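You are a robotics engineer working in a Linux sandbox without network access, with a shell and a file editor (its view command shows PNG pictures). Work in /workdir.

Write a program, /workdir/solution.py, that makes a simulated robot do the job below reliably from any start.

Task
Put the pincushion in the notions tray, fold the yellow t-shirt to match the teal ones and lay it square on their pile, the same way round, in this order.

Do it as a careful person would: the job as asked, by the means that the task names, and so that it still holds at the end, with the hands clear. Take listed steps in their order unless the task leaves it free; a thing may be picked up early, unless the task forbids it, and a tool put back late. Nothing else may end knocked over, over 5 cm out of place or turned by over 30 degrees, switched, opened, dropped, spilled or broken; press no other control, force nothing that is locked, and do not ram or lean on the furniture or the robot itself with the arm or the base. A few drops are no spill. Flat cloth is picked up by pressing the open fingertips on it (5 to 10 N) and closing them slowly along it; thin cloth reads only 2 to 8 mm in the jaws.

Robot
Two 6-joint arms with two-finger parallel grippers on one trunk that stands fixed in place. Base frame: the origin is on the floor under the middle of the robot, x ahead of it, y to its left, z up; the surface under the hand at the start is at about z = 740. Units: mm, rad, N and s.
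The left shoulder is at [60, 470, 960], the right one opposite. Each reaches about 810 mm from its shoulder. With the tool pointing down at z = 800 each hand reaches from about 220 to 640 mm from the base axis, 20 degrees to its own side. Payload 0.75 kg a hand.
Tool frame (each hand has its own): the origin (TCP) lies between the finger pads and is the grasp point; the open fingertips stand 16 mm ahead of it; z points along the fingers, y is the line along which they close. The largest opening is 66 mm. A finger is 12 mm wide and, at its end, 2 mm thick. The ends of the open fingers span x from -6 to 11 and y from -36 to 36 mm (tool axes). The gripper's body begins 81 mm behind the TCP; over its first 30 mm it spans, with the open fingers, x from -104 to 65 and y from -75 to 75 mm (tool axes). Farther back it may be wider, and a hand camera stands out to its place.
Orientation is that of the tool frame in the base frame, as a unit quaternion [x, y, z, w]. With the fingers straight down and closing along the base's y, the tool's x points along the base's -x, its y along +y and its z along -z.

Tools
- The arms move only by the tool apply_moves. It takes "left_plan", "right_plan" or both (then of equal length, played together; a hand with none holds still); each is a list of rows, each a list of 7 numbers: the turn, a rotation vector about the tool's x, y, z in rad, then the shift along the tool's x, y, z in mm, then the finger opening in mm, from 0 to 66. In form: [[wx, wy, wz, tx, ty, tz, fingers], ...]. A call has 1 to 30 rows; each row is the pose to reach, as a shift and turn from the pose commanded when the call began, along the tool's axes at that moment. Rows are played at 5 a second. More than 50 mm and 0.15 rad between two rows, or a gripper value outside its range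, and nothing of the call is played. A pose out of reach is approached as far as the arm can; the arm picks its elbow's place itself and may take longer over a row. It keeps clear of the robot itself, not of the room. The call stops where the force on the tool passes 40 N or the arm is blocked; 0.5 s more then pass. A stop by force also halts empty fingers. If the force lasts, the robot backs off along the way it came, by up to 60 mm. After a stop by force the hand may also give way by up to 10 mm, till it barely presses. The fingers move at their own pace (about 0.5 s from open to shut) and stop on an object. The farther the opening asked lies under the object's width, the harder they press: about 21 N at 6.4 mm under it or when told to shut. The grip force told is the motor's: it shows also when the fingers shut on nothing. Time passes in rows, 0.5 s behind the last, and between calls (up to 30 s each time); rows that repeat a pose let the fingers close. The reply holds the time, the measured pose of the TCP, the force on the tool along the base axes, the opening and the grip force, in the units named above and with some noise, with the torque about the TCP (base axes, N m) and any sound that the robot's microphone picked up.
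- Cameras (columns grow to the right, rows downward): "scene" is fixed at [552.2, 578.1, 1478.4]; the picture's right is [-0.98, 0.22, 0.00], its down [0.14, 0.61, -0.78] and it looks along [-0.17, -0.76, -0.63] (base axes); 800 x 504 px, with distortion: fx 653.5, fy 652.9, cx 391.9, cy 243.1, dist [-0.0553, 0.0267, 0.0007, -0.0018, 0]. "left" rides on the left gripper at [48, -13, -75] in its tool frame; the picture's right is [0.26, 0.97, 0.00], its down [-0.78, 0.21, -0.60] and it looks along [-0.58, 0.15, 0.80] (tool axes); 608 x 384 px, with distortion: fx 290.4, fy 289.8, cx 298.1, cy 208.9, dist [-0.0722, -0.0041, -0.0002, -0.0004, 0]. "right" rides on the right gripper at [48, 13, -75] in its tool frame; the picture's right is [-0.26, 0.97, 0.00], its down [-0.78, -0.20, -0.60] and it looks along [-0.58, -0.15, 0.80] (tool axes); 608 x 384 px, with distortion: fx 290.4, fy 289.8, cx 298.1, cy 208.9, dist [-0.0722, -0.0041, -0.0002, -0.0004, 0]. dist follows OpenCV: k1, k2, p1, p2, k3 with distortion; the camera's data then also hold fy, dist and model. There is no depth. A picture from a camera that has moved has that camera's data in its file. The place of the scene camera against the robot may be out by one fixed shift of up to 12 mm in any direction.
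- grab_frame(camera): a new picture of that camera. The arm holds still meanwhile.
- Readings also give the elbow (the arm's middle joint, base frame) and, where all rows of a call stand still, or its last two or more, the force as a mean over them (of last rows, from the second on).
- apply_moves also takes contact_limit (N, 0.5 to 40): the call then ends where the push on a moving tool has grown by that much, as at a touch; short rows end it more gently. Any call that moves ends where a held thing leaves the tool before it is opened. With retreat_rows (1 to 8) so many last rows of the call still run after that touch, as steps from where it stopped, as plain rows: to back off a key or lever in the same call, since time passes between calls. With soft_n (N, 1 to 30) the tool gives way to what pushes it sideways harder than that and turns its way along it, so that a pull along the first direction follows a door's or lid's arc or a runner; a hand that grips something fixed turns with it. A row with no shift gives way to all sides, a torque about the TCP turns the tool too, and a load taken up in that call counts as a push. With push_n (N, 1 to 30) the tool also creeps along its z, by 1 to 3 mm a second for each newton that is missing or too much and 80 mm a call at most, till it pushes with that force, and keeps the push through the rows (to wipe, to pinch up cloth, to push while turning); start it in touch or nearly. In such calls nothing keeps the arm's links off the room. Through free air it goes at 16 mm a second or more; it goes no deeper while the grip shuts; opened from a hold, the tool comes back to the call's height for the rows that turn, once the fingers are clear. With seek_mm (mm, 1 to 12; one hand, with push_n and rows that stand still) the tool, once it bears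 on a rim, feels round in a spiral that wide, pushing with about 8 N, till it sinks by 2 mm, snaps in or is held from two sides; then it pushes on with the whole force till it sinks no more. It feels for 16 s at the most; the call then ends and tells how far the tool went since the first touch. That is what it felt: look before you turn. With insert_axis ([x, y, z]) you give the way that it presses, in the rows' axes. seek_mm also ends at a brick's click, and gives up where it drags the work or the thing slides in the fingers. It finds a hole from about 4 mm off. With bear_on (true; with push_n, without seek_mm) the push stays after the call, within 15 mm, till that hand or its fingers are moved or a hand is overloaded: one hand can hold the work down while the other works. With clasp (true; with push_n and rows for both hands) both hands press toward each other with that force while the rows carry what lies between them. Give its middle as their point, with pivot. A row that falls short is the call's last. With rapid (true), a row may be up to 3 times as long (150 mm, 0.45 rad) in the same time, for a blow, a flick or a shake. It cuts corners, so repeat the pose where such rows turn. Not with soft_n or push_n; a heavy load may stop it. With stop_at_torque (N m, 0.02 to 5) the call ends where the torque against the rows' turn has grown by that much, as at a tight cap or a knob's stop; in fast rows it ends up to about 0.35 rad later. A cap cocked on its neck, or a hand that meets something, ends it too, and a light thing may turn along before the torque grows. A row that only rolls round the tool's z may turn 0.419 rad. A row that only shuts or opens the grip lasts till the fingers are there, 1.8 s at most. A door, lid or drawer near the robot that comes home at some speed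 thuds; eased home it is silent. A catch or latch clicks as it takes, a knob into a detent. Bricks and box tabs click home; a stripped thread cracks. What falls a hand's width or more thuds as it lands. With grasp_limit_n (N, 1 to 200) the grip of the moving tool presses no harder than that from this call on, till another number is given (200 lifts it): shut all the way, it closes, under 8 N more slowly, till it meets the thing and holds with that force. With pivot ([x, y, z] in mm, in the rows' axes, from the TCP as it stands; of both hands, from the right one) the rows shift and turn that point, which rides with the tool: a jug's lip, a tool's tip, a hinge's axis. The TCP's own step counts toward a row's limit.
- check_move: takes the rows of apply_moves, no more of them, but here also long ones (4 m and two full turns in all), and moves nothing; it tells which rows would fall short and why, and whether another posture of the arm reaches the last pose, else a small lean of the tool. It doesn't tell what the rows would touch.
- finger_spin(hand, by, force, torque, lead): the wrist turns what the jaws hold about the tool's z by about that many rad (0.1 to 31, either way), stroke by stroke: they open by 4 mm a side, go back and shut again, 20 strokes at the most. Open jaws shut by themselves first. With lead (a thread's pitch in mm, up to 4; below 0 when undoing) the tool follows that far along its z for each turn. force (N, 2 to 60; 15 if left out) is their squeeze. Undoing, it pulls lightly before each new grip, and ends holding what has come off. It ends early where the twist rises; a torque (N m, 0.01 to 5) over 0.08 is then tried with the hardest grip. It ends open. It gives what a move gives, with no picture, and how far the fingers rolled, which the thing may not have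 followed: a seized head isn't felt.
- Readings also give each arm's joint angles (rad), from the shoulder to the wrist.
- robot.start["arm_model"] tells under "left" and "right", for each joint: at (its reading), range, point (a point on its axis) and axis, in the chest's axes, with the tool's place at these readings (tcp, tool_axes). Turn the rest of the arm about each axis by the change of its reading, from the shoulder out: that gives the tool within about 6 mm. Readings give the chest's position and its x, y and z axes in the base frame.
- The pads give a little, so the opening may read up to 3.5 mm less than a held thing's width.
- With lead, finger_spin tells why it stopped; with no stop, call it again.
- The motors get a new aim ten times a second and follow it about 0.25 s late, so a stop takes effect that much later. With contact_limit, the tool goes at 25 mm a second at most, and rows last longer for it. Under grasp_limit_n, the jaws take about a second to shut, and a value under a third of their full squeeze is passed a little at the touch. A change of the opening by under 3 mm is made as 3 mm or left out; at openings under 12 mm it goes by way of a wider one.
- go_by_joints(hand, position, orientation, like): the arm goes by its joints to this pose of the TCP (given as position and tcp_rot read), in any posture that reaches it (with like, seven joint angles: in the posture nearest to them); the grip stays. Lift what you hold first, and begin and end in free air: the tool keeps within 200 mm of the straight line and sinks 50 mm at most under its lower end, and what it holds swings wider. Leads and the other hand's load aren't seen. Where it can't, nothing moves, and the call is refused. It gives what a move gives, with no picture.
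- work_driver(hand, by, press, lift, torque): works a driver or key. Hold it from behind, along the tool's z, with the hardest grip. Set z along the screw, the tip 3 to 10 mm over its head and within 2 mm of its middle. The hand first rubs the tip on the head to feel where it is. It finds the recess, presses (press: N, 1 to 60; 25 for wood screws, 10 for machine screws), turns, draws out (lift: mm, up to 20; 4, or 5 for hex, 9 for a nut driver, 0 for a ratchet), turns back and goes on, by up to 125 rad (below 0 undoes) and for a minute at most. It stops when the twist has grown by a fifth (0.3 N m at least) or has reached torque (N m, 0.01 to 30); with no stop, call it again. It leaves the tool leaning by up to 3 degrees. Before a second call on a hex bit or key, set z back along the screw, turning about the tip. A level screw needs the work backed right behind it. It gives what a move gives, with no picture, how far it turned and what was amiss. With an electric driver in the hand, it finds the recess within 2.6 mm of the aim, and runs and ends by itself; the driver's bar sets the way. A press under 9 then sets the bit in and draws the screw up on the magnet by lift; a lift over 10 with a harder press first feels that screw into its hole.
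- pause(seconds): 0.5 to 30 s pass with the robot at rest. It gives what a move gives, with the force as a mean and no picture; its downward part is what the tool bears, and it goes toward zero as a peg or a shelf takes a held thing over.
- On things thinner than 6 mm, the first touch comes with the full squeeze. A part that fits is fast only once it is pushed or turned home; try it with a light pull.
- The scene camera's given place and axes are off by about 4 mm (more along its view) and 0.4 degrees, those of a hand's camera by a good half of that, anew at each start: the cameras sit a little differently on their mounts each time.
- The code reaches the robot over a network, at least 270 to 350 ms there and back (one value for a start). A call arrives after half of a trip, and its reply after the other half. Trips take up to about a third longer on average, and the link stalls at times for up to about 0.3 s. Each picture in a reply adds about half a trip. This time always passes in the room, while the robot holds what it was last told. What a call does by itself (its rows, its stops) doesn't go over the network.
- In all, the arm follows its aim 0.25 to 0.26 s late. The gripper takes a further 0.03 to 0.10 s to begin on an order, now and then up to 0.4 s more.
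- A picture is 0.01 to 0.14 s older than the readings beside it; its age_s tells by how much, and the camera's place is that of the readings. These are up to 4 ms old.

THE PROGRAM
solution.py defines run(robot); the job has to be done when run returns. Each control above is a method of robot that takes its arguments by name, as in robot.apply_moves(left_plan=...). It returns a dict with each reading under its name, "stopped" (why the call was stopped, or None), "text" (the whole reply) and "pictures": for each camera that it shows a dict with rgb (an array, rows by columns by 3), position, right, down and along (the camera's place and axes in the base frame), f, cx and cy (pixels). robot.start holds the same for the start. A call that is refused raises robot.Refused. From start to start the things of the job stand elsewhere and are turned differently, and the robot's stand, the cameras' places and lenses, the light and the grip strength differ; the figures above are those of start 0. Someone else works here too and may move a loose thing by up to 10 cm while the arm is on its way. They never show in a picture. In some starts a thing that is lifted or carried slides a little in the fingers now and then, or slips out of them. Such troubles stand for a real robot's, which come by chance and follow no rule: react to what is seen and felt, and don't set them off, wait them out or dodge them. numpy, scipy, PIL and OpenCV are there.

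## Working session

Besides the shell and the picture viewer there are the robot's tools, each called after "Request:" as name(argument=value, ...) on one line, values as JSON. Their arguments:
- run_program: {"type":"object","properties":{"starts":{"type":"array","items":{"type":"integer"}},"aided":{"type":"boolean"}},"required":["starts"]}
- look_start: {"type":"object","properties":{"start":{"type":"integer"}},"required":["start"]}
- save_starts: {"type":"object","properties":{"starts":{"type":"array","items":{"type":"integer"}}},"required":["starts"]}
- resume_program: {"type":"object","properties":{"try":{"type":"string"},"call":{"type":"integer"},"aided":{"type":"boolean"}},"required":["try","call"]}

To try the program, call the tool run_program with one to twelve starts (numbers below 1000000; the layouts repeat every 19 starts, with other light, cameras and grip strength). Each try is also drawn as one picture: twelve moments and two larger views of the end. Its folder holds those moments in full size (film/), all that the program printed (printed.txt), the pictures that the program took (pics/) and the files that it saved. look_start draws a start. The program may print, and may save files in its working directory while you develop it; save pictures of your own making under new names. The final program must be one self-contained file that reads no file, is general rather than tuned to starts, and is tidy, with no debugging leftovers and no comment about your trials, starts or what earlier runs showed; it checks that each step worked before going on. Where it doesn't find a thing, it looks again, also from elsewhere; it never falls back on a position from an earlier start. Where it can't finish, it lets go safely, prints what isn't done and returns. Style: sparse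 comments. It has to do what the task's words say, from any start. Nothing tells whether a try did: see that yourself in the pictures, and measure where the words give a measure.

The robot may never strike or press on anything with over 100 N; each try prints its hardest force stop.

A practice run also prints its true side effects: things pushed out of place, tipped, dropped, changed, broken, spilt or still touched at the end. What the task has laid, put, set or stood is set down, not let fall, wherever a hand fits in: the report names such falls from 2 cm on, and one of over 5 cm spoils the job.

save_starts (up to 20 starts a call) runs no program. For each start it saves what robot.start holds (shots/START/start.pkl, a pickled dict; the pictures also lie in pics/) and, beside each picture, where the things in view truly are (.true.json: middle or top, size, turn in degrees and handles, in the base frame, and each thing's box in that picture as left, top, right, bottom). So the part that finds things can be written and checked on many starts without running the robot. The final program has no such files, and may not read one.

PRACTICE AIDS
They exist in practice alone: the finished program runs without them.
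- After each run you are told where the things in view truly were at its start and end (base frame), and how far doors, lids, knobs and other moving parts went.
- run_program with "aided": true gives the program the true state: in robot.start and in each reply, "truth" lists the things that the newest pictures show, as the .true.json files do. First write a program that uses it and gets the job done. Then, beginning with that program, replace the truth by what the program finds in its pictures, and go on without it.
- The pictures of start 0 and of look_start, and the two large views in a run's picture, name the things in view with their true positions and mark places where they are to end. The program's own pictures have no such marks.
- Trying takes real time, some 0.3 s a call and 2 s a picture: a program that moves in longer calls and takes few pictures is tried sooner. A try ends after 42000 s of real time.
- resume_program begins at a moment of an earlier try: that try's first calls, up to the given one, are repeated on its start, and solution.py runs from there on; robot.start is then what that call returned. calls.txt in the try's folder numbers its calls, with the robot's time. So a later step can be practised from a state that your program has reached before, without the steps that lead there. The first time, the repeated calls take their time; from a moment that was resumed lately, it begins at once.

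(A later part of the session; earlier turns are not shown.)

View /workdir/tmp/a.png

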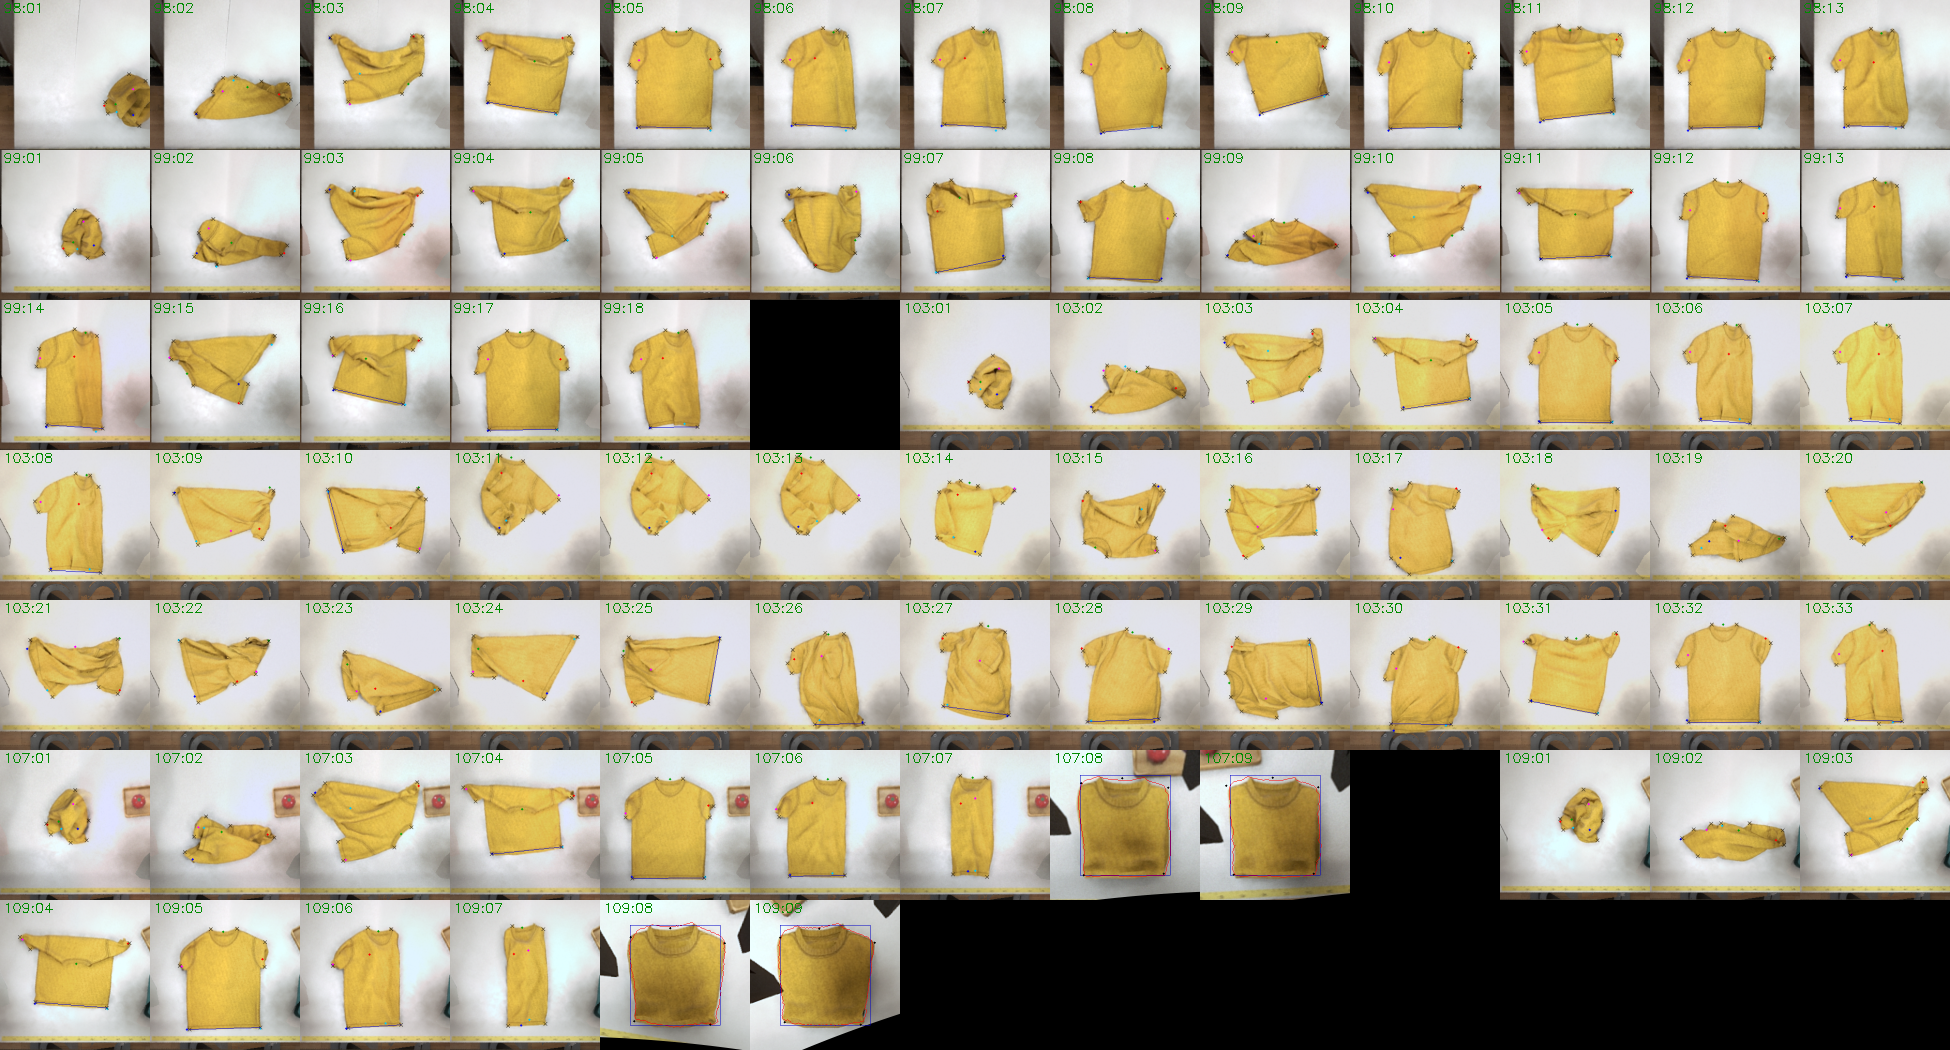

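```bash
cd /workdir; wc -l src/*.py dev/*.py; cat src/a_geom.py src/b_view.py src/c_rig.py
```

```text
   140 src/a_geom.py
   167 src/b_view.py
   147 src/c_rig.py
   161 src/d_map.py
   173 src/e_shirt.py
   535 src/f_job.py
    15 src/z_run.py
    39 dev/calib1.py
    86 dev/calib2.py
    24 dev/cam.py
    11 dev/close.py
    17 dev/crop.py
    13 dev/dataset.py
    60 dev/design.py
    28 dev/design2.py
    13 dev/ds.py
    20 dev/e1.py
    32 dev/e2.py
    46 dev/e3.py
    12 dev/ends.py
    53 dev/fake.py
    14 dev/folds.py
   135 dev/hooks.py
    18 dev/kin.py
    20 dev/layouts.py
   129 dev/lib0.py
    15 dev/loadv.py
    10 dev/mont.py
    11 dev/res.py
    11 dev/rows.py
    11 dev/seq.py
    22 dev/servo.py
    27 dev/servo2.py
    15 dev/sheet.py
     5 dev/shirts.py
    48 dev/sim2.py
     9 dev/stacks.py
     8 dev/state.py
    13 dev/stg.py
    19 dev/t1.py
    28 dev/tcal.py
    20 dev/tcol.py
    16 dev/tmap.py
    90 dev/x1.py
    26 dev/x2.py
    41 dev/x3.py
    48 dev/x4.py
    14 dev/x5.py
    36 dev/x6.py
    18 dev/y1.py
    59 dev/y2.py
    16 dev/y3.py
    16 dev/y4.py
    10 dev/y5.py
    49 dev/y6.py
     4 dev/z1.py
  2823 total
"""Pincushion into the tray, then spread, fold and stack the yellow t-shirt."""
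from itertools import permutations

import cv2
import numpy as np
from scipy import ndimage, optimize
from scipy.spatial.transform import Rotation

HANDS = ("left", "right")
SIGN = {"left": 1.0, "right": -1.0}
SHOULDER = {hand: np.array([60.0, 470.0 * SIGN[hand], 960.0]) for hand in HANDS}
UPPER_ARM, FOREARM, WRIST = 305.85, 300.0, 199.75
FINGERTIP = 16.0
GRIPPER_CORNERS = np.array([(x, y, -81 - FINGERTIP) for x, y in ((65, 25), (65, -25), (15, 75), (15, -75),
                                                                 (-104, 45), (-104, -45))])
OPEN = 66.0
TABLE = 740.0
UP = np.array([0.0, 0.0, 1.0])


class Failed(Exception):
    """A step can't be done."""


# ---------------------------------------------------------------- geometry

def norm(v):
    return np.linalg.norm(v, axis=-1)


def unit(v):
    return v / np.maximum(norm(v), 1e-9)[..., None]


def dot(a, b):
    return (a * b).sum(axis=-1)


def turn(rotvec):
    return Rotation.from_rotvec(rotvec).as_matrix()


def rotvec(R):
    return Rotation.from_matrix(R).as_rotvec()


def heading(v):
    return float(np.degrees(np.arctan2(v[1], v[0])))


def toward(degrees):
    return np.array([np.cos(np.radians(degrees)), np.sin(np.radians(degrees))])


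def wrap(degrees, period=360.0):
    return (degrees + period / 2) % period - period / 2


def left_of(v):
    return np.array([-v[1], v[0]])


def at(xy, height=0.0):
    return np.array([xy[0], xy[1], TABLE + height])


def tool(yaw, lean=(0.0, 0.0)):
    """Fingers down with the camera facing yaw, then their tips swung along the vector lean (degrees)."""
    lean = np.radians(lean)
    swing = np.stack([lean[..., 1], -lean[..., 0], 0 * lean[..., 0]], axis=-1)
    return turn(swing) @ turn(np.radians(yaw) * UP) @ np.diag([-1.0, 1.0, -1.0])


def outward(hand, point):
    return unit(np.asarray(point)[:2] - SHOULDER[hand][:2])


def joint_lines(hand, p, R):
    """Directions of the six joint axes at a tool pose, and a point on each."""
    wrist = p - WRIST * R[..., 2]
    shoulder = SHOULDER[hand] + 0 * wrist
    span = norm(wrist - shoulder)[..., None]
    ahead = unit(wrist - shoulder)
    side = unit(np.cross(UP, ahead))
    cos_bend = np.clip((span ** 2 + UPPER_ARM ** 2 - FOREARM ** 2) / (2 * span * UPPER_ARM), -1, 1)
    elbow = shoulder + UPPER_ARM * (cos_bend * ahead + np.sqrt(1 - cos_bend ** 2) * np.cross(ahead, side))
    forearm = unit(wrist - elbow)
    axes = [UP + 0 * side, side, side, forearm, unit(np.cross(forearm, R[..., 2])), R[..., 2]]
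    return np.array(axes), np.array([shoulder, shoulder, elbow, wrist, wrist, wrist])


def joint_shift(lines, offsets):
    """The rigid motion (Q, t) of the tool when the joints turn by the offsets."""
    Q, t = np.eye(3), np.zeros(3)
    for step, point in zip(turn(lines[0] * offsets[:, None]), lines[1]):
        Q, t = Q @ step, t + Q @ (point - step @ point)
    return Q, t


def joint_steps(hand, start, end):
    """The joints' turns in degrees between two nearby tool poses."""
    axes, points = joint_lines(hand, *end)
    jacobian = np.vstack([np.cross(axes, end[0] - points).T, axes.T])
    return np.degrees(np.linalg.lstsq(jacobian, np.r_[end[0] - start[0], rotvec(end[1] @ start[1].T)], rcond=None)[0])


def joint_lag(hand, p, R, sense):
    """How far weight and friction leave the joints off their command, when they last moved in that sense."""
    axes, points = joint_lines(hand, p, R)
    load = dot(np.cross(UP, points[3] + 50 * R[:, 2] - points), axes) / 300
    sag = np.array([0, -0.27, 0.28, 0, 0, 0]) + np.array([0, 0.9, 0.27, 3.6, 1.9, 0]) * load
    friction = np.array([0.25, 0.47 * abs(load[1]), 0.58, 0.17, 0.2, 0.37])
    return np.radians(sag - friction * sense)


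def gripper_corners(tip, R):
    return tip + np.swapaxes(R @ GRIPPER_CORNERS.T, -1, -2)


def reachable(hand, tip, R):
    """Whether the fingertips get there well inside the joint limits, clear of table and base plate."""
    axes, points = joint_lines(hand, tip - FINGERTIP * R[..., 2], R)
    span = norm(points[3] - points[0])
    pitch = np.arccos(np.clip(dot(axes[3], axes[5]), -1, 1))
    roll = np.degrees(np.arctan2(dot(np.cross(axes[4], R[..., 1]), axes[5]), dot(axes[4], R[..., 1])))
    upright = wrap(heading(outward(hand, tip)) - np.degrees(np.arctan2(-R[..., 1, 0], -R[..., 0, 0])))
    corners = gripper_corners(tip, R)
    clear = (corners[..., 2] > TABLE + 4) & ((corners[..., 0] > 188) | (corners[..., 2] > 888))
    return ((span > 170) & (span < 590) & (pitch > 0.25) & (pitch < 2.08) & clear.all(axis=-1)
            & (dot(axes[4], axes[1]) > 0.1) & (np.abs(upright + wrap(roll - upright)) < 165))


def least_lean(hand, tip, yaw, lean, direction):
    """The lean, changed as little as possible along direction so that the arm reaches; else None."""
    extra = np.array(sorted(range(-30, 95), key=abs), float)
    leans = lean + extra[:, None] * direction
    good = reachable(hand, tip, tool(yaw, leans))
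    return leans[np.argmax(good)] if good.any() else None


# ---------------------------------------------------------------- pictures

# Where the open fingers stand in a hand camera's picture, with a margin.
FINGERS = {
    "left": [[(0, 132), (130, 114), (219, 110), (220, 156), (104, 384), (0, 384)],
             [(386, 158), (402, 156), (608, 256), (608, 384), (410, 384), (381, 196)]],
    "right": [[(608, 122), (470, 106), (382, 103), (381, 150), (503, 384), (608, 384)],
              [(215, 152), (199, 150), (0, 256), (0, 384), (190, 384), (220, 190)]],
}


class View:
    """A hand camera's picture, white-balanced on the table top."""

    def __init__(self, hand, picture, p, R):
        self.hand, self.R = hand, R
        self.lines = joint_lines(hand, p, R)
        self.read_place = np.array(picture["position"], float)
        self.read_axes = np.array([picture[k] for k in ("right", "down", "along")], float).T
        self.place, self.axes = self.read_place, self.read_axes
        self.K = np.array([[picture["f"], 0, picture["cx"]],
                           [0, picture.get("fy", picture["f"]), picture["cy"]], [0, 0, 1]])
        self.dist = np.array(picture.get("dist", np.zeros(5)), float)
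        rgb = np.asarray(picture["rgb"], np.float32)
        fingers = np.zeros(rgb.shape[:2], np.uint8)
        for outline in FINGERS[hand]:
            cv2.fillPoly(fingers, [np.array(outline)], 1)
        self.clear = fingers == 0
        pixels = cv2.blur(rgb, (5, 5))[self.clear][::7]
        least = pixels.min(axis=1)
        white = pixels[least >= 0.85 * np.percentile(least, 97)]
        self.rgb = rgb / np.maximum(np.median(white, axis=0), 1)

    def correct(self, error):
        """Place the camera by an arm's errors: six joint offsets, the mount's turn and shift."""
        Q, t = joint_shift(self.lines, error[:6])
        self.axes = Q @ turn(self.R @ error[6:9]) @ self.read_axes
        self.place = Q @ (self.read_place + self.R @ error[9:12]) + t
        return self

    def project(self, points):
        q = (np.asarray(points, float) - self.place) @ self.axes
        x, y = (q[..., i] / np.maximum(q[..., 2], 1e-6) for i in (0, 1))
        k1, k2, p1, p2, _ = self.dist
        r2 = np.minimum(x * x + y * y, 2.5)
        gain = 1 + k1 * r2 + k2 * r2 * r2
        u = x * gain + 2 * p1 * x * y + p2 * (r2 + 2 * x * x)
        v = y * gain + 2 * p2 * x * y + p1 * (r2 + 2 * y * y)
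        uv = np.stack([u, v], axis=-1) * np.diag(self.K)[:2] + self.K[:2, 2]
        return np.where(r2[..., None] < 2.5, uv, -100.0)

    def rays(self, pixels):
        pixels = np.array(pixels, float).reshape(-1, 1, 2)
        xy = cv2.undistortPointsIter(pixels, self.K, self.dist, None, None, (3, 30, 1e-8))[:, 0]
        return np.column_stack([xy, np.ones(len(xy))])

    def ground(self, rays, height=0.0):
        rays = rays @ self.axes.T
        reach = (self.place[2] - TABLE - height) / np.maximum(-rays[..., 2:], 1e-3)
        return self.place[:2] + rays[..., :2] * reach

    def table_borders(self):
        """Straight borders of the white top, as pairs of rays with the top on their left."""
        rgb = cv2.undistort(self.rgb, self.K, self.dist)
        clear = cv2.undistort(self.clear.astype(np.float32), self.K, self.dist) > 0.99
        soft = cv2.blur(rgb, (3, 3))
        white = (soft.min(axis=2) > 0.78 * soft.max(axis=2)) & (soft.min(axis=2) > 0.35) & clear
        blue = np.clip(200 * rgb[..., 2], 0, 255).astype(np.uint8)
        found = cv2.createLineSegmentDetector().detect(blue)[0]
        borders = []
        for a, b in ([] if found is None else found.reshape(-1, 2, 2).astype(float)):
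            if norm(b - a) < 35:
                continue
            along, normal = np.linspace(a, b, 12), left_of(unit(b - a))

            def beside(image, offset):
                return ndimage.map_coordinates(image, (along + offset * normal).T[::-1], order=0).mean()

            if beside(blue, 3) > beside(blue, -3):
                a, b, normal = b, a, -normal
            if min(beside(white, -4), beside(white, -10)) > 0.7 and beside(clear, 3) > 0.7:
                borders.append((np.array([a, b]) - self.K[:2, 2]) / np.diag(self.K)[:2])
        return np.concatenate([np.reshape(borders, (-1, 2, 2)), np.ones((len(borders), 2, 1))], axis=2)


# ---------------------------------------------------------------- calibration

ERROR_SPREAD = np.r_[np.radians([2, 0.7, 0.7, 4, 3, 3]), np.radians([0.25] * 3), [1.5] * 3]
SIDE_AXIS = np.array([0, 0, 1, 1])
SIDE_SIGN = np.array([-1.0, 1.0, -1.0, 1.0])


def calibrate(views):
    """Fit both arms' errors so that all views show the same rectangular table top.

    Returns the errors, the top's sides (near, far, right, left) and the pixels of border that agree."""
    borders = [view.table_borders() for view in views]
    lengths = [norm(b[:, 1] - b[:, 0]) * view.K[0, 0] for view, b in zip(views, borders)]

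    def place(x):
        errors = dict(zip(HANDS, x[:24].reshape(2, 12) * ERROR_SPREAD))
        for view in views:
            view.correct(errors[view.hand])
        return errors

    def classify():
        kinds, offsets = [], []
        for view, b in zip(views, borders):
            ends = view.ground(b)
            run = ends[:, 1] - ends[:, 0]
            bearing = np.degrees(np.arctan2(-run[:, 0], run[:, 1]))
            off = np.abs(wrap(bearing[:, None] - np.array([180, 0, -90, 90])))
            kind = off.argmin(axis=1)
            offsets.append(ends.mean(axis=1)[np.arange(len(b)), SIDE_AXIS[kind]])
            kinds.append(np.where(off.min(axis=1) < 16, kind, -1))
        return kinds, offsets

    def misses(x, kinds, directions_only):
        place(x)
        out = []
        for view, b, kind in zip(views, borders, kinds):
            rays = b @ view.axes.T / norm(b)[..., None]
            axis, row = SIDE_AXIS[kind], np.arange(len(b))
            if directions_only:
                miss = np.cross(rays[:, 0], rays[:, 1])[row, 1 - axis][:, None] * [0.5, -0.5]
            else:
                normal = np.zeros((len(b), 3))
                normal[row, axis] = view.place[2] - TABLE
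                normal[:, 2] = x[24 + kind] - view.place[axis]
                miss = np.einsum("nkj,nj->nk", rays, normal / norm(normal)[:, None])
            out.append(np.where(kind[:, None] >= 0, miss * view.K[0, 0], 100.0))
        return np.concatenate(out)

    def refine(x, kinds, directions_only, tolerance):
        for _ in range(3):
            miss = misses(x, kinds, directions_only)
            trust = 1 / (1 + (miss ** 2).mean(axis=1) / tolerance ** 2)
            weight = trust * np.sqrt(np.concatenate(lengths) / 100) / max(tolerance, 0.6)

            def cost(y):
                return np.r_[(misses(y, kinds, directions_only) * weight[:, None]).ravel(), y[:24]]

            now = cost(x)
            J = np.array([cost(x + step) - now for step in 1e-3 * np.eye(28)]).T / 1e-3
            x = x - np.linalg.solve(J.T @ J + 1e-6 * np.eye(28), J.T @ now)
        return x

    x = np.zeros(28)
    place(x)
    for tolerance in (6, 3, 1.5):
        x = refine(x, classify()[0], True, tolerance)
    kinds, offsets = classify()
    kind, offset, length = map(np.concatenate, (kinds, offsets, lengths))
    for side in range(4):
        out, weight = SIDE_SIGN[side] * offset[kind == side], length[kind == side]
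        if not len(out):
            return None
        support = (np.abs(out[:, None] - out) < 30) @ weight
        outermost = out[support > 0.3 * support.max()].max()
        x[24 + side] = SIDE_SIGN[side] * out[np.argmax(support * (out > outermost - 80))]
    for tolerance in (12, 6, 3, 1.5, 0.8):
        x = refine(x, classify()[0], False, tolerance)
    good = np.abs(misses(x, classify()[0], False)).max(axis=1) < 1.5
    owner = np.concatenate([[view.hand] * len(b) for view, b in zip(views, borders)])
    return place(x), x[24:], min(length[good & (owner == hand)].sum() for hand in HANDS)


# ---------------------------------------------------------------- arms

def way(tip=None, yaw=None, lean=None, opening=None, step=45.0):
    """A waypoint of the fingertips, with the mm a row toward it.

    What is left out stays, but a new place is taken upright."""
    if lean is None and tip is not None:
        lean = (0.0, 0.0)
    parts = zip((tip, yaw, lean, opening, step), (3, 1, 2, 1, 1))
    return np.concatenate([np.full(n, np.nan if part is None else part, float) for part, n in parts])


def blend(a, b, n):
    return [{hand: a[hand] + (b[hand] - a[hand]) * k / n for hand in a} for k in range(1, n + 1)]


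class Rig:
    """Moves the fingertips in true coordinates. An aim is tip (3), yaw, lean (2) and opening."""

    def __init__(self, robot):
        self.robot, self.last = robot, robot.start
        self.error = {hand: np.zeros(12) for hand in HANDS}
        self.shelf = np.array([400.0, 300.0])
        self.sent, self.aim, self.sense, self.unsure = {}, {}, {}, set()
        for hand in HANDS:
            self.adopt(hand, self.opening(hand))

    def reading(self, hand):
        return (np.array(self.last[hand + "_position"], float),
                Rotation.from_quat(self.last[hand + "_tcp_rot"]).as_matrix())

    def shifted(self, hand, p, R, offsets):
        Q, t = joint_shift(joint_lines(hand, p, R), offsets)
        return Q @ p + t, Q @ R

    def pose(self, hand):
        p, R = self.shifted(hand, *self.reading(hand), self.error[hand][:6])
        return p + FINGERTIP * R[:, 2], R

    def tip(self, hand):
        return self.pose(hand)[0]

    def opening(self, hand):
        return self.last[hand + "_opening"]

    def adopt(self, hand, opening):
        """Take the measured pose as the commanded one, which it is only roughly."""
        self.sent[hand], self.sense[hand] = self.reading(hand), np.zeros(6)
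        self.unsure.add(hand)
        tip, R = self.pose(hand)
        lean = np.degrees(np.arccos(np.clip(-R[2, 2], -1, 1))) * unit(R[:2, 2])
        upright = tool(0.0, lean) @ np.diag([-1.0, 1.0, -1.0])
        yaw, near = heading(-upright.T @ R[:, 0]), heading(outward(hand, tip))
        self.aim[hand] = way(tip, near + wrap(yaw - near), lean, min(opening, OPEN))[:7]

    def command(self, hand, aim):
        R = tool(aim[3], aim[4:6])
        return self.shifted(hand, aim[:3] - FINGERTIP * R[:, 2], R, -self.error[hand][:6])

    def into_shelf(self, aim):
        """How far the hand would stand in the shelves at the table's left side."""
        R = tool(aim[3], aim[4:6])
        wrist = aim[:3] - (WRIST + FINGERTIP) * R[:, 2]
        points = np.vstack([gripper_corners(aim[:3], R), aim[:3] + 20, wrist + 45])[:, :2] - self.shelf
        return np.minimum(points[:, 1], 2 * points[:, 0] + 40).max()

    def within_reach(self, hand, aim):
        """The aim, leaned as far as needed and, at the very limit, drawn a little toward the shoulder."""
        out = outward(hand, aim)
        for short in range(0, 90, 5):
            tip = aim[:3] - short * np.append(out, 0)
            tip[0] += short * 2 * (aim[0] < 300)
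            lean = least_lean(hand, tip, aim[3], aim[4:6], out)
            if lean is not None:
                found = np.r_[tip, aim[3], lean, aim[6]]
                found[1] -= max(self.into_shelf(found), 0)
                return found
        raise Failed(f"the {hand} hand can't reach {aim[:3].round()}")

    def rows_between(self, a, b, step):
        need = 1.0
        for hand in a:
            (p, R), (q, S) = self.command(hand, a[hand]), self.command(hand, b[hand])
            need = max(need, norm(q - p) / step, norm(rotvec(R.T @ S)) / 0.12)
        return int(np.ceil(need - 1e-6))

    def plan(self, ways):
        rows = [{hand: self.aim[hand] for hand in ways}]
        for k in range(max(map(len, ways.values()))):
            start = rows[-1]
            wanted = {hand: w[k] if k < len(w) else way() for hand, w in ways.items()}
            goal = {hand: self.within_reach(hand, np.where(np.isnan(w[:7]), start[hand], w[:7]))
                    for hand, w in wanted.items()}
            for row in blend(start, goal, self.rows_between(start, goal, min(w[7] for w in wanted.values()))):
                row = {hand: self.within_reach(hand, aim) for hand, aim in row.items()}
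                rows += blend(rows[-1], row, self.rows_between(rows[-1], row, 48))
        return rows[1:]

    def lead(self, hand, aim):
        """The command that makes the soft joints come to rest at the aim."""
        pose = self.command(hand, aim)
        steps = joint_steps(hand, self.command(hand, self.aim[hand]), pose)
        self.aim[hand], self.sense[hand] = aim, np.clip(self.sense[hand] + steps / 0.2, -1, 1)
        return self.shifted(hand, *pose, -joint_lag(hand, *pose, self.sense[hand]))

    def move(self, ways, **options):
        """Take each hand through its waypoints, both in step. Returns why it stopped, or None."""
        rows = self.plan(ways)
        while rows:
            origin, before = dict(self.sent), {hand: self.aim[hand][6] for hand in ways}
            played = [{hand: np.r_[np.zeros(6), before[hand]] for hand in ways}]
            while rows and len(played) < 29:
                row = {}
                for hand, aim in rows.pop(0).items():
                    (p, R), (q, S) = origin[hand], self.lead(hand, aim)
                    row[hand] = np.r_[rotvec(R.T @ S), R.T @ (q - p), np.clip(aim[6], 0, OPEN)]
                    self.sent[hand] = q, S
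                jumps = np.array([row[hand] - played[-1][hand] for hand in ways])
                parts = max(norm(jumps[:, :3]).max() / 0.145, norm(jumps[:, 3:6]).max() / 49.5)
                played += blend(played[-1], row, int(parts) + 1)
                if max(norm(row[hand][:3]) for hand in ways) > 2.6:
                    break
            plans = {hand + "_plan": [row[hand].tolist() for row in played[1:]] for hand in ways}
            self.last = self.robot.apply_moves(**plans, **options)
            stop = self.last["stopped"] or next((key for key in self.last if "approached" in key), None)
            if stop:
                for hand in ways:
                    kept = all(row[hand][6] == before[hand] for row in played)
                    self.adopt(hand, before[hand] if kept else self.opening(hand))
                return stop
        return None

    def settle(self, hand):
        """After a stop, go to the aim by the joints: that tells exactly what pose is commanded."""
        if hand in self.unsure:
            p, R = self.lead(hand, self.within_reach(hand, self.aim[hand]))
            self.last = self.robot.go_by_joints(hand=hand, position=p.tolist(),
                                                orientation=Rotation.from_matrix(R).as_quat().tolist(),
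                                                like=list(self.last[hand + "_joint angles"]))
            self.sent[hand] = p, R
            self.unsure.discard(hand)

    def view(self, hand):
        picture = self.robot.grab_frame(camera=hand)["pictures"][hand]
        return View(hand, picture, *self.reading(hand)).correct(self.error[hand])
```

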